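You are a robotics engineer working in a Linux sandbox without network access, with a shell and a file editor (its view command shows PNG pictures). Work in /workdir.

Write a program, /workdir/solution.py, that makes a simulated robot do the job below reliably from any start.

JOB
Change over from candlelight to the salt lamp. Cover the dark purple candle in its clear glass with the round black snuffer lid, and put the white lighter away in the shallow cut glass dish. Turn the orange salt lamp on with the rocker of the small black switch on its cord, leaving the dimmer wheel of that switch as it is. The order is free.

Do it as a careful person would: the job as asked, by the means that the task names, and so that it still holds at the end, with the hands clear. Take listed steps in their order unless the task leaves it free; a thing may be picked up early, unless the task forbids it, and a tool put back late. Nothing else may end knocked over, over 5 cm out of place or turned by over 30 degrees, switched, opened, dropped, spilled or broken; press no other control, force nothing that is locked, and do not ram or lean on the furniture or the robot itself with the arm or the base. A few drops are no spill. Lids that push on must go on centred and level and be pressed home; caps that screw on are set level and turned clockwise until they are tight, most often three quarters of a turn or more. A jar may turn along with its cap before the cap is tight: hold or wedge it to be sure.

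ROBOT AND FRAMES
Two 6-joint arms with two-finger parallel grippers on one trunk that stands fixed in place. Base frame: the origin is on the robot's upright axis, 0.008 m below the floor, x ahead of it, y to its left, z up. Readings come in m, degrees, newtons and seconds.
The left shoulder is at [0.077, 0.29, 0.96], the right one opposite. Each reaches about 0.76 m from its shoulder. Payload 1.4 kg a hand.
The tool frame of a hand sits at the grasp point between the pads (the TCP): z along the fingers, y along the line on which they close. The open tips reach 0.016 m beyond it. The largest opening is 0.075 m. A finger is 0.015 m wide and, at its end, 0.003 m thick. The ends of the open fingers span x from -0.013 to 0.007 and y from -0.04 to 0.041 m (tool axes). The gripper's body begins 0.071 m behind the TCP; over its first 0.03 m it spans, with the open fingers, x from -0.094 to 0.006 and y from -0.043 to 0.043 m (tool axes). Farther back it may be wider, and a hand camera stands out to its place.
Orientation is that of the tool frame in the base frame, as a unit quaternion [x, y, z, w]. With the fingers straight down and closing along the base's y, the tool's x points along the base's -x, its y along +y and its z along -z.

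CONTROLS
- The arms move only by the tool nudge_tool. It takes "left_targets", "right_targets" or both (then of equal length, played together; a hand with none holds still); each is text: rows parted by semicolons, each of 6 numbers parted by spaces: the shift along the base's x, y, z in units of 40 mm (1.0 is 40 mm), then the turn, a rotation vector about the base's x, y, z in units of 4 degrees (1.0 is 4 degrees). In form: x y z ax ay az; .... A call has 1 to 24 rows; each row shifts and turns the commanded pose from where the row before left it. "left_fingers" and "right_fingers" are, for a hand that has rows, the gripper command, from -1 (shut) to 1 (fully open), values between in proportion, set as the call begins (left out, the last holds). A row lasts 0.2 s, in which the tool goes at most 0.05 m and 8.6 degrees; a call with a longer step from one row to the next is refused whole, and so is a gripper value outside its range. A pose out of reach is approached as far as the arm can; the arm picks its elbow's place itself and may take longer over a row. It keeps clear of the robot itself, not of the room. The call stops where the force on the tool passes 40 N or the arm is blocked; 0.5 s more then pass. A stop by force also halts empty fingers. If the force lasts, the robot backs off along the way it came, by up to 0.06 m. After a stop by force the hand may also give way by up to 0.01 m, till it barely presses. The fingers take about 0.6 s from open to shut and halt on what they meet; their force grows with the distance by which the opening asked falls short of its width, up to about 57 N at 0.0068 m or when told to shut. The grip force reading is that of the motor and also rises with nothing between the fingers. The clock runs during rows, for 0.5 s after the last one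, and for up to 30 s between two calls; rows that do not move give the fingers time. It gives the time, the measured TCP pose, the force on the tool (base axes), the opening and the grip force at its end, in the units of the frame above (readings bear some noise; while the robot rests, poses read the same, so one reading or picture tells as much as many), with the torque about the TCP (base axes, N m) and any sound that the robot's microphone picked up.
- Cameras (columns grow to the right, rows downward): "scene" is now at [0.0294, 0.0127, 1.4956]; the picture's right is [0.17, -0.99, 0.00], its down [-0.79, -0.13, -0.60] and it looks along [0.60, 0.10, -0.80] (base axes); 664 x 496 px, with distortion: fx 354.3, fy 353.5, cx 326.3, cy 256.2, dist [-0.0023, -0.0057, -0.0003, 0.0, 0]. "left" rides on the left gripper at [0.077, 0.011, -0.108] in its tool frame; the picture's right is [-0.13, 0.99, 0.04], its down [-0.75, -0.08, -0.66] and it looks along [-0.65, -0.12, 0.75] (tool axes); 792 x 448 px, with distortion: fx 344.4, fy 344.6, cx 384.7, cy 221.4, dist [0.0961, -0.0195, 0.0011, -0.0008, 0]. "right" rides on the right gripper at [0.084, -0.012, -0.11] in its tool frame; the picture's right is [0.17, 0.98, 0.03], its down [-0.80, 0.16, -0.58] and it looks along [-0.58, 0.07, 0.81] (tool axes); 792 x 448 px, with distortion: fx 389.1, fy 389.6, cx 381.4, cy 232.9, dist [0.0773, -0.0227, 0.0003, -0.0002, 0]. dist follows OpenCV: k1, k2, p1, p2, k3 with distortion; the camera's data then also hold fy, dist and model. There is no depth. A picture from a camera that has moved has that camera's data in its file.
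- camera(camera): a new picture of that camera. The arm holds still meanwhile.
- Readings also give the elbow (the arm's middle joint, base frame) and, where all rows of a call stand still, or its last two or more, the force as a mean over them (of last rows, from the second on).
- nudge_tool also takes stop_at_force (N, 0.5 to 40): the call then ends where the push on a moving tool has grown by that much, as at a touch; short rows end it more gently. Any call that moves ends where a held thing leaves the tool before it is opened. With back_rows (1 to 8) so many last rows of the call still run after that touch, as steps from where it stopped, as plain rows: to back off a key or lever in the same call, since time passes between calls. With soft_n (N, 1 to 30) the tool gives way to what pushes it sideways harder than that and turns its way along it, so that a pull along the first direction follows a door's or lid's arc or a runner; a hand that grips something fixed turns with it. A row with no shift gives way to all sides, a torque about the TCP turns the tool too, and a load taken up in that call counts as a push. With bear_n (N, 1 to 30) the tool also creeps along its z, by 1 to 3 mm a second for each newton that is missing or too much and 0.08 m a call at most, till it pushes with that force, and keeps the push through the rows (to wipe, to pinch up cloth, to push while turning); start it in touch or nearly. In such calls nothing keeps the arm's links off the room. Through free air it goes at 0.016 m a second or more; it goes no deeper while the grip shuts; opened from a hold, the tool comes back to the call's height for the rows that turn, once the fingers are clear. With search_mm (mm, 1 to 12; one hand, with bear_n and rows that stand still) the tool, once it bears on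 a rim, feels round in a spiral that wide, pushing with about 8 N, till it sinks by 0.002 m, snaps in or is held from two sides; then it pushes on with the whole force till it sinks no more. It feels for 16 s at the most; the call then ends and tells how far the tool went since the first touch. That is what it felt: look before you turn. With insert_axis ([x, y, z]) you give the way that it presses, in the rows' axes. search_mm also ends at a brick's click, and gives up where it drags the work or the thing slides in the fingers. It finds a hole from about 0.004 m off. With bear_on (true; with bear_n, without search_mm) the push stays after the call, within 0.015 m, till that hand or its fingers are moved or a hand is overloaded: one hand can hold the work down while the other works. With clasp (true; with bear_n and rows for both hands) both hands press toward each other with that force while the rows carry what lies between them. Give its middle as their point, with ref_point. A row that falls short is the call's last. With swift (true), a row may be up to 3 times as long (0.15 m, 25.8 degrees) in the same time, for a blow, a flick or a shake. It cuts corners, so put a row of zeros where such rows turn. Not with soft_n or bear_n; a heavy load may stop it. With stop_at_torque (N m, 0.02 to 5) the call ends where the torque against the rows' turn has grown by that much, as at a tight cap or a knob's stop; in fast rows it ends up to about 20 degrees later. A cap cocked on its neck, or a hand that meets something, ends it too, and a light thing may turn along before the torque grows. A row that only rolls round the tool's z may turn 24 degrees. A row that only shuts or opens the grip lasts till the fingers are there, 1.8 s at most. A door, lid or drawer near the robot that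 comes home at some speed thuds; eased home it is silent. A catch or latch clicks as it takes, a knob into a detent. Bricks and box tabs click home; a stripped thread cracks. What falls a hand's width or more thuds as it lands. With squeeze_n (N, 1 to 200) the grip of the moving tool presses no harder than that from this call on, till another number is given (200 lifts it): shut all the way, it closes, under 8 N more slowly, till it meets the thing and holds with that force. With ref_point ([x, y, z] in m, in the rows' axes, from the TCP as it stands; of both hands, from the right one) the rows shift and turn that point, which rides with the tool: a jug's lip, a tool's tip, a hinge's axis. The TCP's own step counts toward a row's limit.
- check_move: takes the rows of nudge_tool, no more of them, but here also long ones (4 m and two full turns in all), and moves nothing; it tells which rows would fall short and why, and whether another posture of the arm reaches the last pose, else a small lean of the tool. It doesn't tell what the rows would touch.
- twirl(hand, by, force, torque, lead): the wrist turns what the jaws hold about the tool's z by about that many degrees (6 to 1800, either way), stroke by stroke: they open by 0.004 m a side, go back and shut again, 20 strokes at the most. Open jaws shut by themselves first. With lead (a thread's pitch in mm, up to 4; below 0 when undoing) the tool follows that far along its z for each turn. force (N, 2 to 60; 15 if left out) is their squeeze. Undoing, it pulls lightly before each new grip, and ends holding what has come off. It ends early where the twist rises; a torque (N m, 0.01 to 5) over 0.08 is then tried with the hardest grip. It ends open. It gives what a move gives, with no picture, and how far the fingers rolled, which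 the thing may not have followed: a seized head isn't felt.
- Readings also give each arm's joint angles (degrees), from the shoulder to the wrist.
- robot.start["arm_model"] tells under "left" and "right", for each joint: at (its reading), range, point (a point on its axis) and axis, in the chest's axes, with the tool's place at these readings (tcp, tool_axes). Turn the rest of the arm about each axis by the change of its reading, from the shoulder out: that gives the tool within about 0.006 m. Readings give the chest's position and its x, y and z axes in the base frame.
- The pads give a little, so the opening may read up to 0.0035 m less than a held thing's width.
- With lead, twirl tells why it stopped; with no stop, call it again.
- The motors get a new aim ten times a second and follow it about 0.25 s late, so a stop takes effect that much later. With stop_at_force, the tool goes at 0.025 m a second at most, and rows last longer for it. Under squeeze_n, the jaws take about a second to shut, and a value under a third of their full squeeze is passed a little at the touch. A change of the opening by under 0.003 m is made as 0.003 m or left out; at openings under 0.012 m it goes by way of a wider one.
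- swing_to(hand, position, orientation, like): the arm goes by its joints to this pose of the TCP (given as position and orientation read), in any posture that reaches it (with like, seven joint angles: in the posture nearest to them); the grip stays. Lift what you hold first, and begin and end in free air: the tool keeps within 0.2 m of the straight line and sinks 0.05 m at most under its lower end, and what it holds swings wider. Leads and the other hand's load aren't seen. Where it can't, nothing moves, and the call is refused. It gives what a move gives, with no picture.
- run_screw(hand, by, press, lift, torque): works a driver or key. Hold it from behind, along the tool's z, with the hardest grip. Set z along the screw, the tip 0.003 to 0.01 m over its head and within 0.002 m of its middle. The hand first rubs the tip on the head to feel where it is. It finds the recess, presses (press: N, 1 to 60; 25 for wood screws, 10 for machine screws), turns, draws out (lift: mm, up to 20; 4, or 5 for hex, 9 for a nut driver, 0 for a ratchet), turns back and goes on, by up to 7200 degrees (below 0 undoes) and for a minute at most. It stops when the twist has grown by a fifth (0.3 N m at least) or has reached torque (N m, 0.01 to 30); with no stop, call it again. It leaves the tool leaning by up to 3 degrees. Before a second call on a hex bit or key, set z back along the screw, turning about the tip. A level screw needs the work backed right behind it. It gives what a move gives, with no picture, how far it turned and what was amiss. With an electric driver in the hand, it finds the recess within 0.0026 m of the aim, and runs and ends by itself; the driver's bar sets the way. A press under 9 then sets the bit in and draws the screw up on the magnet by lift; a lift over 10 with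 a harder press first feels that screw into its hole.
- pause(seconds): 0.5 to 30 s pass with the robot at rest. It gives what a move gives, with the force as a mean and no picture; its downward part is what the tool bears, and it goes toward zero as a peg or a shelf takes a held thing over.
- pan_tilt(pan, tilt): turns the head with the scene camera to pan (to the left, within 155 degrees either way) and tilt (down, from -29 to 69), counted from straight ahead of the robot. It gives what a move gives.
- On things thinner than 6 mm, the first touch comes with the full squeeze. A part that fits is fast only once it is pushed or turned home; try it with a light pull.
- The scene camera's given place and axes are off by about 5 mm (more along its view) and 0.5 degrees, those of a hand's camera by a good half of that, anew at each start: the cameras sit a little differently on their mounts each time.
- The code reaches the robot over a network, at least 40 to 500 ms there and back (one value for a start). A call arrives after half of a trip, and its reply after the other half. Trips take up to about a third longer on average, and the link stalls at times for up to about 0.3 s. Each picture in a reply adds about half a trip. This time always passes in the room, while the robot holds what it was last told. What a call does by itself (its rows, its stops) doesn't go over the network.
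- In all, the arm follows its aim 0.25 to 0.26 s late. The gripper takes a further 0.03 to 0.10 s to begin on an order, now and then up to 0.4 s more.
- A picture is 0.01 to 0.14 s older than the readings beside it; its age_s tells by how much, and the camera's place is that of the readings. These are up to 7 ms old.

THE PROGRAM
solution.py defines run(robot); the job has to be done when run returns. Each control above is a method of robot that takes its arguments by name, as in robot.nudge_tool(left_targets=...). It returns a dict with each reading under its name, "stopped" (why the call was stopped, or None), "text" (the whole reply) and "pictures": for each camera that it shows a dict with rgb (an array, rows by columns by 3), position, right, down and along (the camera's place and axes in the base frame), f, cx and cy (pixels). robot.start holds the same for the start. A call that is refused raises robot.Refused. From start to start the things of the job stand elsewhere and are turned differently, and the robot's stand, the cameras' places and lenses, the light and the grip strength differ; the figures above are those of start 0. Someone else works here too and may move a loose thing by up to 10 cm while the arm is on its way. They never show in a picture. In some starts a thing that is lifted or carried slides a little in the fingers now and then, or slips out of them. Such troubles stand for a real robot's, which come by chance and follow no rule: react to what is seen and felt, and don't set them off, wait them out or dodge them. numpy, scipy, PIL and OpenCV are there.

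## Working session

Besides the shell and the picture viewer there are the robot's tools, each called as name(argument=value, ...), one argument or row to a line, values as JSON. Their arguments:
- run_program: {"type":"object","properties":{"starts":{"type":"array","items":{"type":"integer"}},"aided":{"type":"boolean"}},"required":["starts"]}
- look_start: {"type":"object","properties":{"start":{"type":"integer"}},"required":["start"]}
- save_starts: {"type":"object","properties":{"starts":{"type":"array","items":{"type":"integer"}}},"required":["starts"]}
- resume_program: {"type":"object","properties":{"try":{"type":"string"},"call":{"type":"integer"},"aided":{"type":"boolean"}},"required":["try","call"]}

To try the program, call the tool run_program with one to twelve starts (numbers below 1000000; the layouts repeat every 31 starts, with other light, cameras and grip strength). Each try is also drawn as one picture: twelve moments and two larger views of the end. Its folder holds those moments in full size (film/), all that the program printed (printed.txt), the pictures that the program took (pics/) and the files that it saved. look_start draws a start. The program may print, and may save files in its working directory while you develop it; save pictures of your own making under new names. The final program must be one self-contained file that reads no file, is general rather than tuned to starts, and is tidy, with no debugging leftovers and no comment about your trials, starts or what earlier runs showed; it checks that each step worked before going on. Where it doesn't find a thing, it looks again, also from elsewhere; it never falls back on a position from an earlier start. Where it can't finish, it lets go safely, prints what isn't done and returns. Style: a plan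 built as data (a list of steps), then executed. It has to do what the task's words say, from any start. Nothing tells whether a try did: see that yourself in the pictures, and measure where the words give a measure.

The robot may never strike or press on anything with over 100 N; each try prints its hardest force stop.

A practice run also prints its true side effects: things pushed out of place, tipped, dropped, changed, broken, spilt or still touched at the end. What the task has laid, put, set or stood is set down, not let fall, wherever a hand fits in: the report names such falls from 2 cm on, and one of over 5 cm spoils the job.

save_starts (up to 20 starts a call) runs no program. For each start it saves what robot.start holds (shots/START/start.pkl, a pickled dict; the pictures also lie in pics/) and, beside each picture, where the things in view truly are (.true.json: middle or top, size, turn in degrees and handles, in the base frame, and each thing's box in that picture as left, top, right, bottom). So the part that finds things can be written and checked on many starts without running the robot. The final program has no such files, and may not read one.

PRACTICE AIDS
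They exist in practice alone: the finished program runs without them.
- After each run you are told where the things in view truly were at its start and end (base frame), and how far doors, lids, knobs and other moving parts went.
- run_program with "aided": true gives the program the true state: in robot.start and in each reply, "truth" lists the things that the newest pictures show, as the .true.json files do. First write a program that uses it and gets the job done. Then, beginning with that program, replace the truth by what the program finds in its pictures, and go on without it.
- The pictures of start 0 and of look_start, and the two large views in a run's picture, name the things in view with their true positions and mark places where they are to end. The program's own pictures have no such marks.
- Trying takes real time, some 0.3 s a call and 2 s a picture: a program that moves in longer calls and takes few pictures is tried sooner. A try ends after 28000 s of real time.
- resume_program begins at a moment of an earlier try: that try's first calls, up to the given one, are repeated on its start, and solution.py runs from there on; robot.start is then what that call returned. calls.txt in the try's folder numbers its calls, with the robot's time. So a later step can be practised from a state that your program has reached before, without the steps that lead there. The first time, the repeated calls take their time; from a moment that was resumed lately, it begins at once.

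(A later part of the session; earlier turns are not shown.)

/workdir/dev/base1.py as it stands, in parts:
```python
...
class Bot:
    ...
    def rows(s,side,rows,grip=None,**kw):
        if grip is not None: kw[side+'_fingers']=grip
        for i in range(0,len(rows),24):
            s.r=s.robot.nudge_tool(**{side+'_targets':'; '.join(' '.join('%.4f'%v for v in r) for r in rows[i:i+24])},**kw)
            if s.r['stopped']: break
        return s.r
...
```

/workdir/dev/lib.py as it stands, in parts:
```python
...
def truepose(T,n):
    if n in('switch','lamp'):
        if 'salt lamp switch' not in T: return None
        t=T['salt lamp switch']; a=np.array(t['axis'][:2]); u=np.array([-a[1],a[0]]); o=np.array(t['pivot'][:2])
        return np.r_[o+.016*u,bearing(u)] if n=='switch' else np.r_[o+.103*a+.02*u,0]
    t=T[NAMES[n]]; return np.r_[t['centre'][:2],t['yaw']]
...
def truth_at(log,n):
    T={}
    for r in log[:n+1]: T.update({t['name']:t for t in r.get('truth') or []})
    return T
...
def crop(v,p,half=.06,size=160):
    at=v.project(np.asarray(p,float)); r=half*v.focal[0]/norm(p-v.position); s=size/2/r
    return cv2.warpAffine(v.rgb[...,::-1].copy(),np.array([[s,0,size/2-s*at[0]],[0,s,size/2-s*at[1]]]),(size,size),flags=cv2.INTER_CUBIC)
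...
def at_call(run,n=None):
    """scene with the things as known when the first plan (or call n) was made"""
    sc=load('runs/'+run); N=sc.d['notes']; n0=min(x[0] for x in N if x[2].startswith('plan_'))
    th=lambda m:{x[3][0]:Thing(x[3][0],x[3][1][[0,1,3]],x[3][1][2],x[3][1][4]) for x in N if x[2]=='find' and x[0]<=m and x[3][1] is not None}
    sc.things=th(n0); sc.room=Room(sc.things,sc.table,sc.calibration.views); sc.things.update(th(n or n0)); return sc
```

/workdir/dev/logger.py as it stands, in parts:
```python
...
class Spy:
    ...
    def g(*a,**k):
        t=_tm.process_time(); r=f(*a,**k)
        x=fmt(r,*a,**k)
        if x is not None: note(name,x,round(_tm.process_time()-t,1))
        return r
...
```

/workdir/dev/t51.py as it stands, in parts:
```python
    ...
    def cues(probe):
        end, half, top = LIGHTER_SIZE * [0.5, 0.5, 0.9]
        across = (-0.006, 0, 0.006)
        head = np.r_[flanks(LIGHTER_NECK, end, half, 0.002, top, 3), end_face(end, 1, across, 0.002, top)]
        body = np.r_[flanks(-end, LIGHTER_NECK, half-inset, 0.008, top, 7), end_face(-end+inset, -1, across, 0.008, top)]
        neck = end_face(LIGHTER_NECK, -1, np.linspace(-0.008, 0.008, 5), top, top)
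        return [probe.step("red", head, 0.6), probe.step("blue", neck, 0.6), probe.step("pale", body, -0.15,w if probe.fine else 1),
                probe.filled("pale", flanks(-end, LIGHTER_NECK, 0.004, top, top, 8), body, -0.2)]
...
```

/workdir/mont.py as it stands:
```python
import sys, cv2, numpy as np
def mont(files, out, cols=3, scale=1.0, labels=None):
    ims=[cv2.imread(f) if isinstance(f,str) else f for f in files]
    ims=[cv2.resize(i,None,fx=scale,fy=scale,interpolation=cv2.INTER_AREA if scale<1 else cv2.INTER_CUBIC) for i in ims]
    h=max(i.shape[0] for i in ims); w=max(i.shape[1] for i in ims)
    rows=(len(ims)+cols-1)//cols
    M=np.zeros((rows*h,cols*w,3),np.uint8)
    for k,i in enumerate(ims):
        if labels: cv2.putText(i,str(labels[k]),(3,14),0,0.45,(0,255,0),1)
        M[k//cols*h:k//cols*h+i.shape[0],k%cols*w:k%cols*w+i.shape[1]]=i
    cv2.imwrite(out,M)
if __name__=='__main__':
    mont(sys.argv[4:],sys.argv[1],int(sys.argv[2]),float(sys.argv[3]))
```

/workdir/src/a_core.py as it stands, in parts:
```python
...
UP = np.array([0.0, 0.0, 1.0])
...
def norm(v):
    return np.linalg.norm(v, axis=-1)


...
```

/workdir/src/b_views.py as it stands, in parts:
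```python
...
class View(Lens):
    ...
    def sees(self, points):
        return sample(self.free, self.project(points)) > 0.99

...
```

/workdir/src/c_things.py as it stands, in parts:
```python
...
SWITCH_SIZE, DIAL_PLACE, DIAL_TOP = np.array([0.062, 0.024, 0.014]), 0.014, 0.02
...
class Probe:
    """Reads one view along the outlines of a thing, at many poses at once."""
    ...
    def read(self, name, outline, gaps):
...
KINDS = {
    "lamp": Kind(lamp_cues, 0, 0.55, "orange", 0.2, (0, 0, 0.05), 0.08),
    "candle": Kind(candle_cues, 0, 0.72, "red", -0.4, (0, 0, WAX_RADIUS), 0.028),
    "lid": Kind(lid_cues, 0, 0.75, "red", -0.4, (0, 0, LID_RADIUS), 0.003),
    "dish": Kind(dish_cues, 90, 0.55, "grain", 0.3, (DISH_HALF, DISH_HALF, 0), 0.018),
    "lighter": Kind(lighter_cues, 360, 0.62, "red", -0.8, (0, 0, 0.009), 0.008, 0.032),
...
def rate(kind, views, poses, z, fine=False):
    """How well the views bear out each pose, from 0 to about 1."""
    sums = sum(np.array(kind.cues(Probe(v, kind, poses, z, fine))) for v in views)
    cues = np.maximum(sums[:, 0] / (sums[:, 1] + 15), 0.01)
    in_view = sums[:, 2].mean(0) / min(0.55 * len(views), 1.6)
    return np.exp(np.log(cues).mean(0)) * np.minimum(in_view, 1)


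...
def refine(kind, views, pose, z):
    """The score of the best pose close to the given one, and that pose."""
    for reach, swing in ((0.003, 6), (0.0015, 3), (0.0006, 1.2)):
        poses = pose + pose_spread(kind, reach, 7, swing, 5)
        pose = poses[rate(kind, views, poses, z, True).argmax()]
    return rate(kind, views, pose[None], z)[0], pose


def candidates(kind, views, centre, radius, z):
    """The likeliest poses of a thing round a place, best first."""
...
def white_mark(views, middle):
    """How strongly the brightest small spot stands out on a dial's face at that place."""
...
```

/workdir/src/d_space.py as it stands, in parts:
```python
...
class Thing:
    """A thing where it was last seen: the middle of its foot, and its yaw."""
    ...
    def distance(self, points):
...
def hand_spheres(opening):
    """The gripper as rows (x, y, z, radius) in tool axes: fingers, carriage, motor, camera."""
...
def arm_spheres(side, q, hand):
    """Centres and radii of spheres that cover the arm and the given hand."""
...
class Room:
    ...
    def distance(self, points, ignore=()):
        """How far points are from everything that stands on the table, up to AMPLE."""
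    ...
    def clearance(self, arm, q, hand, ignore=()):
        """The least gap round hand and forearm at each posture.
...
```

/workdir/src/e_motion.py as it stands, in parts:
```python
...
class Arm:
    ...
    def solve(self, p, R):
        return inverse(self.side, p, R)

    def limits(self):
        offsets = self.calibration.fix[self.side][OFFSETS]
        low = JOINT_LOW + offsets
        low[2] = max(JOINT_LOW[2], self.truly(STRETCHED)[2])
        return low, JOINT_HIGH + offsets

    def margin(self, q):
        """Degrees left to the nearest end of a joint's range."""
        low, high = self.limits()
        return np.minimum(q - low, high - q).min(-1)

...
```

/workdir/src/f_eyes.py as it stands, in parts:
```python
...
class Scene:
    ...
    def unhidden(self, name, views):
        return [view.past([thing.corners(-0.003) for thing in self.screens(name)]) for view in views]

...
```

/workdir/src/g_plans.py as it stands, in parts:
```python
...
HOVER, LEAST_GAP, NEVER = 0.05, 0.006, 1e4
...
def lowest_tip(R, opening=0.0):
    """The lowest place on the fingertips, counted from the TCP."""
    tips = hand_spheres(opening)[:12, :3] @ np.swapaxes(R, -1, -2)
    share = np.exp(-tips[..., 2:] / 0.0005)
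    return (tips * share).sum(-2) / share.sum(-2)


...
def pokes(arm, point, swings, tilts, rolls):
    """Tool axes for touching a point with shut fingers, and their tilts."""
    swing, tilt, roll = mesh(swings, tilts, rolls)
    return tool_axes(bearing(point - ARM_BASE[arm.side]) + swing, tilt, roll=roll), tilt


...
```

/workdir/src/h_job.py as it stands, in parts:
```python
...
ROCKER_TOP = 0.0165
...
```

run_program(
  starts=[216,243,217,226,234],
  aided=true,
)

```text
start 216: the program ran to its end; ended at 489 s after 267 calls; force stops 0; side effects: none; picture: runs/040_start216/film.png
truly, at the start (base frame, m): candle snuffer lid middle [0.668, 0.093, 0.779], turned 126.0 degrees; glass candle middle [0.595, -0.042, 0.804], turned -122.0 degrees; lighter middle [0.729, -0.016, 0.772], turned -24.0 degrees; cut glass dish middle [0.54, 0.029, 0.777], turned -136.0 degrees; salt lamp switch middle [0.784, -0.238, 0.78], turned to -12.0 degrees (shut -12.0, open 12.0); lipstick cap middle [0.466, 0.126, 0.815], turned -166.0 degrees; lipstick middle [0.466, 0.126, 0.799], turned -166.0 degrees; lipstick cap middle [0.533, 0.15, 0.815], turned -113.0 degrees; lipstick middle [0.533, 0.15, 0.799], turned -113.0 degrees; lipstick cap middle [0.591, 0.105, 0.815], turned -120.0 degrees; lipstick middle [0.591, 0.105, 0.799], turned -120.0 degrees; palette lid middle [0.599, 0.213, 0.777], turned to -0.0 degrees (shut 0.0, open 135.0); eyeshadow palette middle [0.599, 0.213, 0.77], turned -31.0 degrees; eyeshadow pot lid middle [0.71, 0.172, 0.786], turned -177.0 degrees; eyeshadow pot middle [0.71, 0.172, 0.777], turned -177.0 degrees
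truly, at the end (base frame, m): candle snuffer lid middle [0.593, -0.043, 0.855], turned 97.0 degrees; glass candle middle [0.593, -0.042, 0.804], turned -123.0 degrees; lighter middle [0.528, 0.026, 0.79], turned 5.0 degrees; cut glass dish middle [0.539, 0.029, 0.777], turned -136.0 degrees; salt lamp switch middle [0.783, -0.236, 0.78], turned to 12.0 degrees (shut -12.0, open 12.0)
truly, parts that move: salt lamp switch turns from -12 (shut) to 12 (open) degrees: -12 at the start, -12 to 12 on the way, 12 at the end; palette lid turns from 0 (shut) to 135 (open) degrees: -0 at the start, -0 to -0 on the way, -0 at the end; lighter button slides from 0 (shut) to 4 (open) mm: -0 at the start, -0 to -0 on the way, -0 at the end; dimmer dial turns from -120 (shut) to 120 (open) degrees: 120 at the start, 120 to 120 on the way, 120 at the end

start 243: the program ran to its end; ended at 580 s after 273 calls; force stops 0; side effects: none; picture: runs/040_start243/film.png
truly, at the start (base frame, m): candle snuffer lid middle [0.518, -0.004, 0.766], turned 90.0 degrees; glass candle middle [0.626, -0.125, 0.791], turned -72.0 degrees; lighter middle [0.733, -0.041, 0.759], turned -61.0 degrees; cut glass dish middle [0.63, 0.044, 0.764], turned -138.0 degrees; salt lamp switch middle [0.749, -0.251, 0.767], turned to -12.0 degrees (shut -12.0, open 12.0); lipstick cap middle [0.44, 0.066, 0.802], turned -87.0 degrees; lipstick cap middle [0.448, 0.124, 0.802], turned -112.0 degrees; lipstick middle [0.44, 0.066, 0.786], turned -87.0 degrees; lipstick middle [0.448, 0.124, 0.786], turned -112.0 degrees; lipstick cap middle [0.596, 0.144, 0.802], turned -81.0 degrees; lipstick middle [0.596, 0.144, 0.786], turned -81.0 degrees; palette lid middle [0.583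, 0.242, 0.764], turned to -0.0 degrees (shut 0.0, open 135.0); eyeshadow palette middle [0.584, 0.242, 0.757], turned -93.0 degrees; eyeshadow pot lid middle [0.67, 0.2, 0.773], turned -143.0 degrees; eyeshadow pot middle [0.67, 0.2, 0.763], turned -143.0 degrees; nail polish cap middle [0.731, 0.14, 0.79], turned -149.0 degrees
truly, at the end (base frame, m): candle snuffer lid middle [0.629, -0.122, 0.842], turned 15.0 degrees; glass candle middle [0.628, -0.122, 0.791], turned -71.0 degrees; lighter middle [0.623, 0.055, 0.777], turned -41.0 degrees; cut glass dish middle [0.63, 0.044, 0.764], turned -138.0 degrees
truly, parts that move: salt lamp switch turns from -12 (shut) to 12 (open) degrees: -12 at the start, -12 to 12 on the way, 12 at the end; palette lid turns from 0 (shut) to 135 (open) degrees: -0 at the start, -0 to -0 on the way, -0 at the end; lighter button slides from 0 (shut) to 4 (open) mm: -0 at the start, -0 to -0 on the way, -0 at the end; dimmer dial turns from -120 (shut) to 120 (open) degrees: 120 at the start, 120 to 120 on the way, 120 at the end
Setback: the lid is no longer where it was

start 217: the program ran to its end; ended at 351 s after 173 calls; force stops 0; side effects: none; picture: runs/040_start217/film.png
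truly, at the start (base frame, m): candle snuffer lid middle [0.497, 0.099, 0.781], turned -46.0 degrees; glass candle middle [0.595, 0.013, 0.806], turned 65.0 degrees; lighter middle [0.689, -0.005, 0.774], turned 113.0 degrees; cut glass dish middle [0.6, 0.14, 0.779], turned -143.0 degrees; salt lamp switch middle [0.774, -0.145, 0.782], turned to -12.0 degrees (shut -12.0, open 12.0); lipstick cap middle [0.4, 0.164, 0.817], turned -129.0 degrees; lipstick middle [0.4, 0.164, 0.801], turned -129.0 degrees; lipstick cap middle [0.492, 0.239, 0.817], turned -124.0 degrees; lipstick cap middle [0.462, 0.197, 0.817], turned -134.0 degrees; lipstick middle [0.492, 0.239, 0.801], turned -124.0 degrees; lipstick middle [0.462, 0.197, 0.801], turned -134.0 degrees; palette lid middle [0.563, 0.328, 0.778], turned to -0.0 degrees (shut 0.0, open 135.0); eyeshadow palette middle [0.563, 0.328, 0.772], turned -37.0 degrees; swatch card middle [0.628, 0.383, 0.768], turned -124.0 degrees; lighter button middle [0.68, 0.031, 0.774], slid to -0.0 (shut 0.0, open 0.004)
truly, at the end (base frame, m): candle snuffer lid middle [0.596, 0.01, 0.857], turned -69.0 degrees; glass candle middle [0.595, 0.013, 0.806], turned 65.0 degrees; lighter middle [0.591, 0.132, 0.792], turned -165.0 degrees; cut glass dish middle [0.601, 0.14, 0.779], turned -143.0 degrees; salt lamp switch middle [0.774, -0.144, 0.782], turned to 12.0 degrees (shut -12.0, open 12.0)
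truly, parts that move: salt lamp switch turns from -12 (shut) to 12 (open) degrees: -12 at the start, -12 to 12 on the way, 12 at the end; palette lid turns from 0 (shut) to 135 (open) degrees: -0 at the start, -0 to -0 on the way, -0 at the end; lighter button slides from 0 (shut) to 4 (open) mm: -0 at the start, -0 to -0 on the way, -0 at the end; dimmer dial turns from -120 (shut) to 120 (open) degrees: 120 at the start, 120 to 120 on the way, 120 at the end; sliding window slides from 0 (shut) to 400 (open) mm: 0 at the start, 0 to 0 on the way, 0 at the end
Setback: the lighter is no longer where it was

start 226: the program ran to its end; ended at 520 s after 289 calls; force stops 0; side effects: none; picture: runs/040_start226/film.png
truly, at the start (base frame, m): candle snuffer lid middle [0.508, 0.026, 0.768], turned -89.0 degrees; glass candle middle [0.633, -0.107, 0.793], turned -11.0 degrees; lighter middle [0.708, -0.031, 0.761], turned 152.0 degrees; cut glass dish middle [0.612, 0.099, 0.766], turned -149.0 degrees; lipstick cap middle [0.424, 0.12, 0.805], turned -169.0 degrees; lipstick cap middle [0.46, 0.09, 0.805], turned -149.0 degrees; lipstick middle [0.424, 0.12, 0.788], turned -169.0 degrees; lipstick middle [0.46, 0.09, 0.788], turned -149.0 degrees; lipstick cap middle [0.518, 0.192, 0.805], turned 180.0 degrees; lipstick middle [0.518, 0.192, 0.788], turned 180.0 degrees; palette lid middle [0.598, 0.238, 0.766], turned to -0.0 degrees (shut 0.0, open 135.0); eyeshadow palette middle [0.598, 0.238, 0.759], turned -82.0 degrees; eyeshadow pot lid middle [0.661, 0.187, 0.775], turned -137.0 degrees; eyeshadow pot middle [0.661, 0.187, 0.766], turned -137.0 degrees; lighter button middle [0.678, -0.008, 0.761], slid to -0.0 (shut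 0.0, open 0.004); makeup sponge middle [0.723, 0.123, 0.774]
truly, at the end (base frame, m): candle snuffer lid middle [0.635, -0.109, 0.844], turned -112.0 degrees; glass candle middle [0.633, -0.108, 0.793], turned -11.0 degrees; lighter middle [0.6, 0.093, 0.78], turned -156.0 degrees; cut glass dish middle [0.611, 0.099, 0.766], turned -149.0 degrees; salt lamp switch middle [0.738, -0.208, 0.77], turned to 12.0 degrees (shut -12.0, open 12.0)
truly, parts that move: palette lid turns from 0 (shut) to 135 (open) degrees: -0 at the start, -0 to -0 on the way, -0 at the end; lighter button slides from 0 (shut) to 4 (open) mm: -0 at the start, -0 to -0 on the way, -0 at the end; salt lamp switch turns from -12 (shut) to 12 (open) degrees: -12 at the start, -12 to 12 on the way, 12 at the end; dimmer dial turns from -120 (shut) to 120 (open) degrees: 120 at the start, 120 to 120 on the way, 120 at the end; sliding window slides from 0 (shut) to 400 (open) mm: 0 at the start, 0 to 0 on the way, 0 at the end

start 234: the program ran to its end; ended at 439 s after 220 calls; force stops 0; side effects: none; picture: runs/040_start234/film.png
truly, at the start (base frame, m): candle snuffer lid middle [0.528, 0.12, 0.779], turned 171.0 degrees; glass candle middle [0.615, 0.074, 0.804], turned 47.0 degrees; lighter middle [0.717, 0.067, 0.772], turned -34.0 degrees; cut glass dish middle [0.623, 0.209, 0.777], turned -143.0 degrees; salt lamp switch middle [0.732, -0.109, 0.78], turned to -12.0 degrees (shut -12.0, open 12.0); lipstick cap middle [0.452, 0.204, 0.815], turned -116.0 degrees; lipstick middle [0.452, 0.204, 0.799], turned -116.0 degrees; lipstick cap middle [0.458, 0.288, 0.815], turned 177.0 degrees; lipstick middle [0.458, 0.288, 0.799], turned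 177.0 degrees; lipstick cap middle [0.544, 0.258, 0.815], turned -149.0 degrees; lipstick middle [0.544, 0.258, 0.799], turned -149.0 degrees; palette lid middle [0.617, 0.345, 0.777], turned to -0.0 degrees (shut 0.0, open 135.0); eyeshadow palette middle [0.617, 0.345, 0.77], turned -85.0 degrees; eyeshadow pot lid middle [0.677, 0.313, 0.786], turned -116.0 degrees; eyeshadow pot middle [0.677, 0.313, 0.776], turned -116.0 degrees; makeup sponge middle [0.735, 0.222, 0.785]
truly, at the end (base frame, m): candle snuffer lid middle [0.62, 0.073, 0.855], turned 171.0 degrees; glass candle middle [0.617, 0.074, 0.804], turned 47.0 degrees; lighter middle [0.615, 0.203, 0.79], turned 25.0 degrees; cut glass dish middle [0.625, 0.21, 0.777], turned -144.0 degrees; salt lamp switch middle [0.732, -0.109, 0.78], turned to 12.0 degrees (shut -12.0, open 12.0)
truly, parts that move: salt lamp switch turns from -12 (shut) to 12 (open) degrees: -12 at the start, -12 to 12 on the way, 12 at the end; palette lid turns from 0 (shut) to 135 (open) degrees: -0 at the start, -0 to -0 on the way, -0 at the end; dimmer dial turns from -120 (shut) to 120 (open) degrees: 120 at the start, 120 to 120 on the way, 120 at the end; lighter button slides from 0 (shut) to 4 (open) mm: -0 at the start, -0 to -0 on the way, -0 at the end
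```

```bash
cd /workdir && W=1500 python3 dev/brief.py '040_*'; rm -rf bak6; cp -r src bak6; df -h . | tail -1
```

```text
== 040_start216 L30 268 calls 644MB: 53 take NONE|53 push l c26 t52|53 way r c18 t48|grip56.8|v28 can s0.96 h0 e[-0 0]|94 take NONE|94 push l c8 t58|94 way r c15 t50|v34 lig s0.82 h0 e[-1 -3]{d201 z-5 t0}|121 take r c5 t50|grip21.8|136 set r c0 t40|v37 dis [0 -6 -1]|v38 dis [0 -6 -1]|v42 lig s0.92 h18 e[-1 -2]{d11 z13 t10}|grip56.2|v49 can s0.92 h0 e[-2 -1]|dark|207 press r c7 t54|lit|228 take l c7 t40|grip15.6|242 set l c4 t39|v66 lid s0.92 h76 e[-0 -1]{d1 z51 t0}|lit
== 040_start217 L0 174 calls 655MB: 53 take NONE|53 push r c11 t54|53 way l c16 t48|v23 lig None|v24 lig None|v27 lig s0.97 h-0 e[-1 1]{d120 z-5 t0}|68 SETBACK the lighter is no longer where it was|69 take l c8 t43|grip21.7|85 set l c2 t33|v36 lig s0.93 h18 e[1 -1]{d13 z13 t10}|dark|108 press r c7 t56|lit|134 take l c4 t36|grip15.6|146 set l c3 t36|v53 lid s0.87 h76 e[-0 -1]{d3 z51 t0}|lit
== 040_start226 L9 290 calls 643MB: 54 take l c12 t53|54 push l c11 t61|54 way r c16 t36|v28 lig s0.95 h-0 e[-2 1]{d189 z-5 t0}|80 take NONE|80 push NONE|80 way r c12 t32|grip56.4|v34 can s0.84 h-0 e[-1 2]|133 take r c5 t45|grip21.8|147 set r c4 t45|v42 lig s0.95 h18 e[-1 3]{d13 z14 t10}|grip56.1|v49 can s0.86 h-0 e[-0 3]|dark|215 press r c5 t40|227 LAG[-3 -12 -24]|lit|251 take r c4 t36|grip15.6|264 set r c3 t38|v66 lid s0.82 h76 e[-2 3]{d2 z51 t0}|lit
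== 040_start234 L17 221 calls 606MB: 55 take NONE|55 push r c31 t64|55 way l c16 t40|grip56.6|v28 can s0.85 h-0 e[-2 -2]|85 take l c8 t48|grip21.8|98 set l c2 t38|v36 lig s0.91 h18 e[-1 -2]{d12 z13 t10}|grip56.6|v43 can s0.97 h-0 e[-1 -2]|dark|157 press r c3 t46|lit|182 take l c4 t36|grip15.7|194 set l c3 t35|v59 lid s0.90 h76 e[-1 -2]{d3 z51 t0}|lit
== 040_start243 L26 274 calls 645MB: 53 take NONE|53 push NONE|53 way r c25 t32|grip56.9|v28 can s0.98 h0 e[-1 -1]|88 take NONE|88 push r c19 t58|88 way r c24 t27|v34 lig s0.87 h0 e[-1 -0]{d97 z-5 t0}|113 take l c9 t53|grip22.3|130 set l c3 t44|v42 lig s0.81 h18 e[-1 -1]{d13 z13 t11}|grip56.9|v49 can s0.95 h0 e[-1 1]|dark|187 press r c5 t44|lit|210 take r c4 t36|v58 lid None|v59 lid None|v62 lid None|v66 lid s0.87 h0 e[-0 1]{d245 z-25 t0}|v69 lid s0.95 h0 e[-0 0]{d245 z-25 t0}|235 SETBACK the lid is no longer where it was|236 take r c5 t43|grip15.8|248 set r c4 t43|v78 lid s0.89 h76 e[0 1]{d1 z51 t0}|lit
/dev/vda        252G  6.8G   75G   9% /
```

run_program(
  starts=[232,235,239,221,242],
  aided=true,
)

```text
start 232: the program ran to its end; ended at 364 s after 181 calls; force stops 0; side effects: none; picture: runs/041_start232/film.png
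truly, at the start (base frame, m): candle snuffer lid middle [0.486, -0.073, 0.767], turned 47.0 degrees; glass candle middle [0.582, -0.113, 0.792], turned 168.0 degrees; lighter middle [0.643, -0.098, 0.76], turned -60.0 degrees; cut glass dish middle [0.555, 0.043, 0.765], turned -137.0 degrees; salt lamp switch middle [0.661, -0.263, 0.769], turned to -12.0 degrees (shut -12.0, open 12.0); lipstick cap middle [0.397, 0.024, 0.804], turned -144.0 degrees; lipstick middle [0.397, 0.024, 0.787], turned -144.0 degrees; lipstick cap middle [0.445, 0.106, 0.804], turned -174.0 degrees; lipstick cap middle [0.455, 0.038, 0.804], turned -123.0 degrees; lipstick middle [0.445, 0.106, 0.787], turned -174.0 degrees; lipstick middle [0.455, 0.038, 0.787], turned -123.0 degrees; palette lid middle [0.533, 0.233, 0.765], turned to -0.0 degrees (shut 0.0, open 135.0); eyeshadow palette middle [0.533, 0.233, 0.758], turned -65.0 degrees; dimmer dial middle [0.641, -0.239, 0.773], turned to 120.0 degrees (shut -120.0, open 120.0); cord switch middle [0.651, -0.251, 0.761], turned 129.0 degrees; lighter button middle [0.656, -0.133, 0.76], slid to -0.0 (shut 0.0, open 0.004)
truly, at the end (base frame, m): candle snuffer lid middle [0.583, -0.16, 0.843], turned 28.0 degrees; glass candle middle [0.582, -0.161, 0.792], turned 166.0 degrees; lighter middle [0.544, 0.048, 0.778], turned -12.0 degrees; cut glass dish middle [0.554, 0.042, 0.765], turned -137.0 degrees; salt lamp switch middle [0.661, -0.263, 0.769], turned to 12.0 degrees (shut -12.0, open 12.0)
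truly, parts that move: salt lamp switch turns from -12 (shut) to 12 (open) degrees: -12 at the start, -12 to 12 on the way, 12 at the end; palette lid turns from 0 (shut) to 135 (open) degrees: -0 at the start, -0 to -0 on the way, -0 at the end; dimmer dial turns from -120 (shut) to 120 (open) degrees: 120 at the start, 120 to 120 on the way, 120 at the end; lighter button slides from 0 (shut) to 4 (open) mm: -0 at the start, -0 to -0 on the way, -0 at the end
Setback: the candle is no longer where it was

start 235: the program ran to its end; ended at 439 s after 232 calls; force stops 0; side effects: none; picture: runs/041_start235/film.png
truly, at the start (base frame, m): candle snuffer lid middle [0.485, -0.007, 0.778], turned -28.0 degrees; glass candle middle [0.604, -0.141, 0.803], turned 134.0 degrees; lighter middle [0.731, -0.103, 0.77], turned 53.0 degrees; cut glass dish middle [0.599, 0.003, 0.776], turned 122.0 degrees; salt lamp switch middle [0.743, -0.286, 0.779], turned to -12.0 degrees (shut -12.0, open 12.0); lipstick cap middle [0.403, 0.077, 0.814], turned -148.0 degrees; lipstick middle [0.403, 0.077, 0.798], turned -148.0 degrees; lipstick cap middle [0.453, 0.087, 0.814], turned -151.0 degrees; lipstick middle [0.453, 0.087, 0.798], turned -151.0 degrees; lipstick cap middle [0.547, 0.121, 0.814], turned -119.0 degrees; lipstick middle [0.547, 0.121, 0.798], turned -119.0 degrees; palette lid middle [0.613, 0.2, 0.776], turned to -0.0 degrees (shut 0.0, open 135.0); eyeshadow palette middle [0.613, 0.2, 0.769], turned -35.0 degrees; dimmer dial middle [0.722, -0.264, 0.783], turned to 120.0 degrees (shut -120.0, open 120.0)
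truly, at the end (base frame, m): candle snuffer lid middle [0.606, -0.139, 0.854], turned -46.0 degrees; glass candle middle [0.604, -0.14, 0.803], turned 134.0 degrees; lighter middle [0.591, 0.002, 0.789], turned -2.0 degrees; cut glass dish middle [0.603, 0.005, 0.776], turned 121.0 degrees; salt lamp switch middle [0.743, -0.287, 0.779], turned to 12.0 degrees (shut -12.0, open 12.0)
truly, parts that move: salt lamp switch turns from -12 (shut) to 12 (open) degrees: -12 at the start, -12 to 12 on the way, 12 at the end; palette lid turns from 0 (shut) to 135 (open) degrees: -0 at the start, -0 to -0 on the way, -0 at the end; dimmer dial turns from -120 (shut) to 120 (open) degrees: 120 at the start, 120 to 120 on the way, 120 at the end; lighter button slides from 0 (shut) to 4 (open) mm: -0 at the start, -0 to -0 on the way, -0 at the end

start 239: the program ran to its end; ended at 513 s after 261 calls; force stops 0; side effects: none; picture: runs/041_start239/film.png
truly, at the start (base frame, m): candle snuffer lid middle [0.51, 0.046, 0.775], turned 168.0 degrees; glass candle middle [0.65, -0.004, 0.8], turned -164.0 degrees; lighter middle [0.699, 0.03, 0.768], turned -43.0 degrees; cut glass dish middle [0.603, 0.114, 0.773], turned -42.0 degrees; salt lamp switch middle [0.744, -0.187, 0.776], turned to -12.0 degrees (shut -12.0, open 12.0); lipstick cap middle [0.435, 0.095, 0.811], turned -107.0 degrees; lipstick cap middle [0.437, 0.146, 0.811], turned -133.0 degrees; lipstick middle [0.435, 0.095, 0.795], turned -107.0 degrees; lipstick middle [0.437, 0.146, 0.795], turned -133.0 degrees; lipstick cap middle [0.49, 0.212, 0.811], turned -161.0 degrees; palette lid middle [0.578, 0.294, 0.773], turned to -0.0 degrees (shut 0.0, open 135.0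); eyeshadow palette middle [0.578, 0.294, 0.767], turned -53.0 degrees; eyeshadow pot lid middle [0.638, 0.207, 0.782], turned -134.0 degrees; eyeshadow pot middle [0.638, 0.207, 0.773], turned -134.0 degrees
truly, at the end (base frame, m): candle snuffer lid middle [0.656, -0.008, 0.851], turned 156.0 degrees; glass candle middle [0.651, -0.008, 0.8], turned -165.0 degrees; lighter middle [0.597, 0.107, 0.786], turned 28.0 degrees; cut glass dish middle [0.605, 0.116, 0.773], turned -43.0 degrees; salt lamp switch middle [0.744, -0.187, 0.776], turned to 12.0 degrees (shut -12.0, open 12.0)
truly, parts that move: salt lamp switch turns from -12 (shut) to 12 (open) degrees: -12 at the start, -12 to 12 on the way, 12 at the end; palette lid turns from 0 (shut) to 135 (open) degrees: -0 at the start, -0 to -0 on the way, -0 at the end; dimmer dial turns from -120 (shut) to 120 (open) degrees: 120 at the start, 120 to 120 on the way, 120 at the end; lighter button slides from 0 (shut) to 4 (open) mm: -0 at the start, -0 to -0 on the way, -0 at the end
Setback: the candle is no longer where it was

start 221: the program ran to its end; ended at 927 s after 455 calls; force stops 0; side effects: none; picture: runs/041_start221/film.png
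truly, at the start (base frame, m): candle snuffer lid middle [0.497, -0.033, 0.765], turned -131.0 degrees; glass candle middle [0.591, -0.116, 0.79], turned -129.0 degrees; lighter middle [0.698, -0.066, 0.758], turned -93.0 degrees; cut glass dish middle [0.592, 0.052, 0.763], turned -117.0 degrees; salt lamp switch middle [0.728, -0.252, 0.766], turned to -12.0 degrees (shut -12.0, open 12.0); lipstick cap middle [0.355, 0.082, 0.801], turned -82.0 degrees; lipstick middle [0.355, 0.082, 0.785], turned -82.0 degrees; lipstick cap middle [0.441, 0.129, 0.801], turned -159.0 degrees; lipstick middle [0.441, 0.129, 0.785], turned -159.0 degrees; lipstick cap middle [0.479, 0.092, 0.801], turned -148.0 degrees; lipstick middle [0.479, 0.092, 0.785], turned -148.0 degrees; palette lid middle [0.55, 0.22, 0.763], turned to -0.0 degrees (shut 0.0, open 135.0); eyeshadow palette middle [0.55, 0.22, 0.756], turned -65.0 degrees; eyeshadow pot lid middle [0.652, 0.2, 0.772], turned -118.0 degrees; eyeshadow pot middle [0.652, 0.2, 0.762], turned -118.0 degrees; nail polish cap middle [0.688, 0.138, 0.789], turned -146.0 degrees
truly, at the end (base frame, m): candle snuffer lid middle [0.683, -0.106, 0.841], turned -142.0 degrees; glass candle middle [0.681, -0.108, 0.79], turned -130.0 degrees; lighter middle [0.607, 0.057, 0.776], turned -162.0 degrees; cut glass dish middle [0.592, 0.052, 0.763], turned -117.0 degrees; salt lamp switch middle [0.728, -0.252, 0.766], turned to -12.0 degrees (shut -12.0, open 12.0)
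truly, parts that move: salt lamp switch turns from -12 (shut) to 12 (open) degrees: -12 at the start, -12 to -12 on the way, -12 at the end; palette lid turns from 0 (shut) to 135 (open) degrees: -0 at the start, -0 to -0 on the way, -0 at the end; lighter button slides from 0 (shut) to 4 (open) mm: -0 at the start, -0 to -0 on the way, -0 at the end; dimmer dial turns from -120 (shut) to 120 (open) degrees: 120 at the start, 120 to 120 on the way, 120 at the end
Setback: the switch is out of reach
Setback: the switch is out of reach
Setback: the switch is out of reach
Setback: the switch is out of reach
Setback: the switch is out of reach
Setback: the switch is out of reach
Setback: the switch is out of reach
Setback: the switch is out of reach
Setback: the switch is out of reach
Setback: the switch is out of reach
Setback: the switch is out of reach
Setback: the switch is out of reach
Not done: turn the lamp on

start 242: the program ran to its end; ended at 485 s after 254 calls; force stops 0; side effects: none; picture: runs/041_start242/film.png
truly, at the start (base frame, m): candle snuffer lid middle [0.499, 0.07, 0.774], turned 9.0 degrees; glass candle middle [0.585, -0.014, 0.799], turned -98.0 degrees; lighter middle [0.691, -0.012, 0.767], turned -169.0 degrees; cut glass dish middle [0.662, 0.103, 0.772], turned -69.0 degrees; salt lamp switch middle [0.725, -0.176, 0.775], turned to -12.0 degrees (shut -12.0, open 12.0); lipstick cap middle [0.452, 0.212, 0.81], turned -91.0 degrees; lipstick middle [0.452, 0.212, 0.794], turned -91.0 degrees; lipstick cap middle [0.516, 0.23, 0.81], turned -115.0 degrees; lipstick middle [0.516, 0.23, 0.794], turned -115.0 degrees; lipstick cap middle [0.521, 0.176, 0.81], turned -125.0 degrees; lipstick middle [0.521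, 0.176, 0.794], turned -125.0 degrees; palette lid middle [0.62, 0.32, 0.772], turned to -0.0 degrees (shut 0.0, open 135.0); eyeshadow palette middle [0.62, 0.32, 0.765], turned -41.0 degrees
truly, at the end (base frame, m): candle snuffer lid middle [0.582, -0.014, 0.85], turned -2.0 degrees; glass candle middle [0.585, -0.014, 0.799], turned -98.0 degrees; lighter middle [0.65, 0.1, 0.785], turned 178.0 degrees; cut glass dish middle [0.662, 0.103, 0.772], turned -71.0 degrees; salt lamp switch middle [0.723, -0.178, 0.775], turned to 12.0 degrees (shut -12.0, open 12.0)
truly, parts that move: salt lamp switch turns from -12 (shut) to 12 (open) degrees: -12 at the start, -12 to 12 on the way, 12 at the end; palette lid turns from 0 (shut) to 135 (open) degrees: -0 at the start, -0 to -0 on the way, -0 at the end; dimmer dial turns from -120 (shut) to 120 (open) degrees: 120 at the start, 120 to 120 on the way, 120 at the end; lighter button slides from 0 (shut) to 4 (open) mm: -0 at the start, -0 to -0 on the way, -0 at the end; sliding window slides from 0 (shut) to 400 (open) mm: 0 at the start, 0 to 0 on the way, 0 at the end
```

```bash
cd /workdir && W=1800 python3 dev/brief.py '041_*'; cat dev/tr.py; python3 dev/tr.py 041_start221 candle | head -30
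```

```text
== 041_start221 L4 456 calls 624MB: 53 take NONE|53 push r c16 t46|53 way r c15 t32|grip56.8|v28 can s0.94 h-0 e[0 -0]|86 take r c12 t51|86 push r c7 t58|86 way r c13 t40|v34 lig s0.98 h-0 e[-0 1]{d114 z-5 t0}|112 take r c4 t40|v36 dis [-5 0 -2]|grip21.7|126 set r c0 t50|v42 lig s0.95 h18 e[2 -1]{d16 z13 t11}|grip56.5|v49 can s0.89 h-0 e[-0 -1]|dark|184 press NONE|184 SETBACK the switch is out of reach|v56 swi None|v60 swi s0.84 h-0|v63 swi s0.81 h-0|dark|v67 swi s0.83 h-0|214 press NONE|214 SETBACK the switch is out of reach|v68 can None|v71 can None|v75 can s0.86 h-0 e[1 0]|v78 can s0.83 h-0 e[-0 -1]|v81 swi s0.77 h-0|dark|v85 swi s0.82 h-0|252 press NONE|252 SETBACK the switch is out of reach|v89 swi s0.87 h-0|dark|v93 swi s0.82 h-0|268 press NONE|268 SETBACK the switch is out of reach|v97 swi s0.81 h-0|dark|v102 swi s0.78 h-0|287 press NONE|287 SETBACK the switch is out of reach|v106 swi s0.83 h-0|dark|v110 swi s0.77 h-0|304 press NONE|304 SETBACK the switch is out of reach|v114 swi s0.86 h-0|dark|314 take r c5 t45|grip15.5|330 set r c3 t45|v119 can None|v123 can s0.81 h-0 e[1 1]|v127 lid s0.79 h76 e[1 1]{d3 z51 t0}|dark|360 press NONE|360 SETBACK the switch is out of reach|v135 swi s0.78 h-0|dark|v139 swi s0.90 h-0|377 press NONE|377 SETBACK the switch is out of reach|v143 swi s0.89 h-0|dark|v147 swi s0.88 h-0|393 press NONE|393 SETBACK the switch is out of reach|v151 swi s0.85 h-0|dark|v155 swi s0.81 h-0|410 press NONE|410 SETBACK the switch is out of reach|v159 swi s0.84 h-0|dark|v163 swi s0.81 h-0|427 press NONE|427 SETBACK the switch is out of reach|v167 swi s0.81 h-0|dark|v171 swi s0.84 h-0|443 press NONE|443 SETBACK the switch is out of reach|v175 swi s0.83 h-0|dark
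== 041_start232 L15 182 calls 624MB: 54 take NONE|54 push r c16 t58|54 way r c15 t32|v23 can None|v24 can None|v27 can s0.82 h-0 e[1 0]|65 SETBACK the candle is no longer where it was|66 take r c10 t44|v30 can None|v33 can s0.87 h-0 e[1 -1]|grip21.4|87 set r c2 t35|v39 lig s0.90 h18 e[1 0]{d12 z13 t11}|dark|114 press r c3 t25|lit|141 take r c4 t24|grip15.9|154 set r c3 t23|v57 lid s0.91 h76 e[1 -2]{d1 z51 t0}|lit
== 041_start235 L18 233 calls 663MB: 55 take NONE|55 push r c16 t52|55 way r c14 t27|grip56.4|v28 can s0.84 h0 e[2 -1]|89 take r c8 t50|grip21.6|102 set r c1 t40|v36 lig s0.86 h18 e[1 0]{d12 z13 t10}|grip56.4|v43 can s0.84 h0 e[2 1]|dark|168 press r c4 t44|lit|193 take r c4 t27|grip16.0|206 set r c3 t28|v60 lid s0.88 h76 e[2 1]{d2 z51 t0}|lit
== 041_start239 L22 262 calls 616MB: 53 take NONE|53 push l c17 t46|53 way r c17 t45|grip56.1|v28 can s0.90 h0 e[-1 1]|94 take l c10 t43|v30 can None|v33 can s0.86 h0 e[-0 -1]|grip21.3|116 set l c2 t33|v39 lig s0.92 h18 e[0 -1]{d12 z13 t10}|grip56.3|v46 can s0.91 h0 e[-2 3]|dark|177 press r c5 t46|lit|201 take r c5 t48|v57 lig None|v60 lig s0.94 h18 e[-1 -2]{d12 z13 t10}|grip15.8|220 set r c3 t48|v61 can None|v65 can s0.81 h0 e[3 -2]|229 SETBACK the candle is no longer where it was|229 set r c4 t48|v66 can None|v70 can s0.93 h0 e[1 2]|v74 lid s0.90 h76 e[-2 1]{d5 z51 t0}|lit
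== 041_start242 L25 255 calls 628MB: 55 take NONE|55 push r c13 t54|55 way l c16 t36|v28 lig s0.93 h0 e[0 1]{d95 z-5 t0}|84 take l c8 t48|grip21.7|100 set l c1 t38|v36 lig s0.92 h18 e[1 1]{d12 z13 t10}|dark|123 press r c3 t40|dark|v47 swi s0.89 h0|157 press r c3 t40|dark|v55 swi s0.90 h0|191 press r c3 t42|v56 swi [2 5 -2]|lit|215 take r c4 t36|grip15.6|228 set r c4 t36|v69 lid s0.85 h76 e[-0 2]{d3 z51 t0}|lit
import pickle,sys,numpy as np
# run name [from to]: true track of a thing
d=pickle.load(open('runs/'+sys.argv[1]+'/log.pkl','rb')); L=d['log']; last=None; a,b=(list(map(int,sys.argv[3:5]))+[0,9999][len(sys.argv[3:5]):]); st={}; out=[]
for i,r in enumerate(L):
    st.update(r)
    for t in r.get('truth') or []:
        if t['name']==dict(lid='candle snuffer lid',candle='glass candle',dish='cut glass dish').get(sys.argv[2],sys.argv[2]):
            c=np.r_[np.array(t['centre'])*1000,t['yaw'],t['tilt']].round().astype(int)
            if a<=i<=b and (last is None or abs(c-last).max()>1):
                out.append('%d:%s h%.0f'%(i,' '.join(map(str,c)),1000*min(np.linalg.norm(np.array(st[s+'_position'])-t['centre']) for s in('left','right')))); last=c
print(' | '.join(out))
0:591 -116 790 -129 0 h372 | 66:583 -118 791 -129 2 h19 | 67:591 -122 800 -130 1 h19 | 68:600 -129 801 -130 1 h19 | 69:611 -136 803 -129 0 h20 | 70:618 -144 807 -129 0 h18 | 71:625 -150 807 -129 0 h18 | 72:632 -157 806 -129 0 h19 | 73:640 -164 806 -129 0 h20 | 74:648 -170 805 -129 0 h21 | 75:650 -170 800 -129 1 h21 | 76:648 -170 792 -129 0 h20 | 77:648 -170 790 -129 0 h20 | 159:645 -171 790 -129 0 h21 | 160:637 -170 790 -130 0 h20 | 161:625 -162 791 -130 1 h20 | 162:624 -152 799 -129 0 h20 | 163:618 -146 801 -129 1 h20 | 164:612 -138 803 -130 1 h20 | 165:605 -132 802 -130 1 h20 | 166:598 -125 803 -129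 1 h19 | 167:593 -120 804 -129 1 h19 | 168:595 -118 805 -129 2 h19 | 169:592 -118 797 -129 2 h18 | 170:596 -117 799 -129 3 h18 | 171:592 -119 793 -130 2 h18 | 172:593 -118 790 -130 0 h22 | 199:681 -108 790 -130 0 h201
```

```bash
cd /workdir && cat dev/t58.py; python3 dev/t58.py 041_start221; cat > dev/t68.py <<'E'
exec(open('dev/lib.py').read())
sc=at_call(sys.argv[1],int(sys.argv[2])); room=sc.room; sw=sc.things['switch']
T=truth_at(sc.log,int(sys.argv[2]))
print({n:t.pose for n,t in sc.things.items()}, truepose(T,'switch'), truepose(T,'lamp'))
point=sw.point([-0.021,0,ROCKER_TOP])
for arm in sc.workers:
    R, tilt = pokes(arm, point, np.arange(-60, 61, 10), np.arange(0, 61, 2), np.arange(-110, 111, 10))
    p = point - lowest_tip(R)-0.004*UP; q=arm.solve(p,R); m=np.minimum(arm.margin(q), arm.margin(arm.solve(p + HOVER * UP, R)) + 6)
    print(arm.side,(m>0).sum(), arm.limits(), sc.calibration.fix[arm.side])
    if (m>0).any():
        q=q[m>0]; h=hand_spheres(0); g=room.clearance(arm,q,h,('switch',)); k=g.argmax(); print(np.sort(g)[-10:],q[k],tilt[m>0][k])
        c,r=arm_spheres(arm.side,q[k],h); d=room.distance(c,('switch',))-r; j=d[:len(h)+5].argmin(); print(j,len(h),c[j],d[j],{n:float(t.distance(c[j]).round(3)) for n,t in sc.things.items()})
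E
python3 dev/t68.py 041_start221 184
```

```text
exec(open('dev/lib.py').read())
ims=[]
for run in sys.argv[1:]:
    sc=at_call(run); new=dict(sc.things); sc.take_stock(); sc.things.update(new); im,g=show_room(sc.room,sc.calibration.views,.3)
    for a in sc.workers:
        for r in(.6,.65,.7,.75): cv2.polylines(im,[g.index(ARM_BASE[a.side]+r*heading(np.arange(-90,90,2.))).astype(np.int32)],False,(255,0,0) if a.side=='left' else (0,0,255))
    ims.append(im); print({n:t.pose.round(3) for n,t in sc.things.items()},{a.side:norm((sc.things['lighter'].foot-ARM_BASE[a.side])[:2]).round(3) for a in sc.workers})
cv2.imwrite('tmp.png',np.hstack(ims))
{'lamp': array([ 0.787, -0.173,  0.   ]), 'candle': array([ 0.592, -0.116,  0.   ]), 'lid': array([ 0.498, -0.033,  0.   ]), 'dish': array([ 0.594,  0.052, 63.1  ]), 'lighter': array([  0.7  ,  -0.066, 266.5  ]), 'switch': array([  0.833,  -0.277, 228.8  ])} {'left': np.float64(0.737), 'right': np.float64(0.681)}
{'lamp': array([ 0.7872, -0.1729,  0.    ]), 'candle': array([ 0.5928, -0.1187,  0.    ]), 'lid': array([ 0.4976, -0.0329,  0.    ]), 'dish': array([ 0.5936,  0.0524, 63.1   ]), 'lighter': array([  0.6086,   0.0564, 198.1   ]), 'switch': array([  0.8329,  -0.2772, 228.8   ])} [  0.7163  -0.2411 137.0309] [ 0.7834 -0.1632  0.    ]
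left 0 (array([-140.2945,  -79.0887,   23.    ,  -81.8794,  -80.2385, -114.2087]), array([139.7055, 115.9113, 164.6667,  90.1206,  79.7615, 115.7913])) [-0.2945  0.9113 -0.3333  4.1206 -0.2385  0.7913  0.016  -0.0006 -0.0047  0.3084 -1.4947  0.3471  0.0033 -0.0002  0.001  -0.0964  0.0773  0.0548]
right 0 (array([-138.9839,  -80.5762,   32.2034,  -88.8913,  -78.6025, -113.5314]), array([141.0161, 114.4238, 165.2458,  83.1087,  81.3975, 116.4686])) [ 1.0161 -0.5762  0.2458 -2.8913  1.3975  1.4686 -0.0107 -0.0034  0.0013 -0.0113 -0.1718 -1.2968 -0.0003 -0.0001  0.0016 -0.4127 -0.2444 -0.0913]
```

View /workdir/tmp.png

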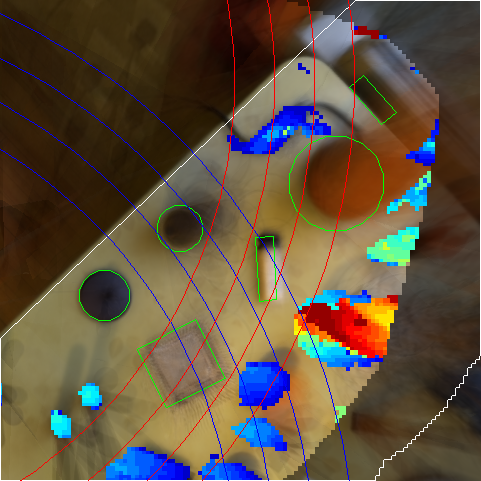

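```bash
cd /workdir && cat > dev/t69.py <<'E'
exec(open('dev/lib.py').read())
sc=at_call(sys.argv[1]); T=truth_at(sc.log,len(sc.log)); tp=truepose(T,'switch'); k=KINDS['switch']; rows=[]
print([x for x in sc.d['notes'] if x[2]=='find' and x[3][0]=='switch'][:3])
for S in (sc.calibration.views[:15],sc.calibration.views):
    V=sc.unhidden('switch',S)
    C=candidates(k,V,sc.things['lamp'].foot,.18,sc.table)
    for p in list(C)+[tp]:
        s,p=refine(k,V,p,sc.table); sums=sum(np.array(k.cues(Probe(v,k,p[None],sc.table,False))) for v in V)
        print(round(s,3),p,rate(k,V,p[None],sc.table,True),(sums[:,0]/(sums[:,1]+15)).ravel(),[round(float(white_mark(V,Thing('switch',p,sc.table).point([x,0,DIAL_TOP]))),2) for x in(DIAL_PLACE,-DIAL_PLACE)])
    print()
for pose in (tp,sc.things['switch'].pose):
    f=np.r_[pose[:2],sc.table+.008]; W=sorted([v for v in V if v.sees(f)],key=lambda v:norm(v.position-f))[:7]
    rows.append(np.hstack([crop(v,f,.07,180) for v in W]+[np.zeros((180,180*(7-len(W)),3),np.uint8)]))
cv2.imwrite('tmp.png',np.vstack(rows))
E
python3 dev/t69.py 041_start221
```

```text
[(39, 15, 'find', ('switch', array([ 0.8316, -0.2758,  0.7493, 40.    ,  0.    ]), 15, 0.82), 0.6), (52, 21, 'find', ('switch', array([  0.833 ,  -0.2771,   0.7518, 228.3   ,   0.    ]), 21, 0.8), 0.9), (52, 21, 'find', ('switch', array([  0.8329,  -0.2772,   0.7518, 228.8   ,   0.    ]), 21, 0.81), 0.8)]
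0.815 [ 0.8332 -0.2782 48.5   ] [0.6752] [0.9877 0.552  0.9942] [0.02, 0.03]
0.819 [  0.7174  -0.2412 135.9   ] [0.6357] [0.937  0.775  0.7565] [0.24, 0.02]
0.751 [ 0.8081 -0.3026 38.    ] [0.5562] [0.8731 0.4959 0.9766] [0.03, 0.04]
0.617 [ 0.9204 -0.1787 33.    ] [0.4457] [0.6663 0.5453 0.6451] [0.01, 0.01]
0.818 [  0.7173  -0.2411 136.1309] [0.6356] [0.937  0.7725 0.7551] [0.24, 0.02]

0.809 [ 0.8325 -0.2773 49.7   ] [0.6405] [0.9877 0.5382 0.996 ] [0.01, 0.03]
0.807 [  0.7166  -0.2408 135.6   ] [0.5736] [0.9254 0.6895 0.8243] [0.26, 0.03]
0.721 [ 0.8083 -0.3024 38.1   ] [0.5193] [0.8448 0.4738 0.9382] [0.02, 0.02]
0.727 [ 0.8552 -0.2544 38.5   ] [0.5345] [0.975  0.3976 0.993 ] [0.03, 0.01]
0.768 [  0.7185  -0.2423 137.0309] [0.5736] [0.935  0.5784 0.8364] [0.21, 0.03]
```

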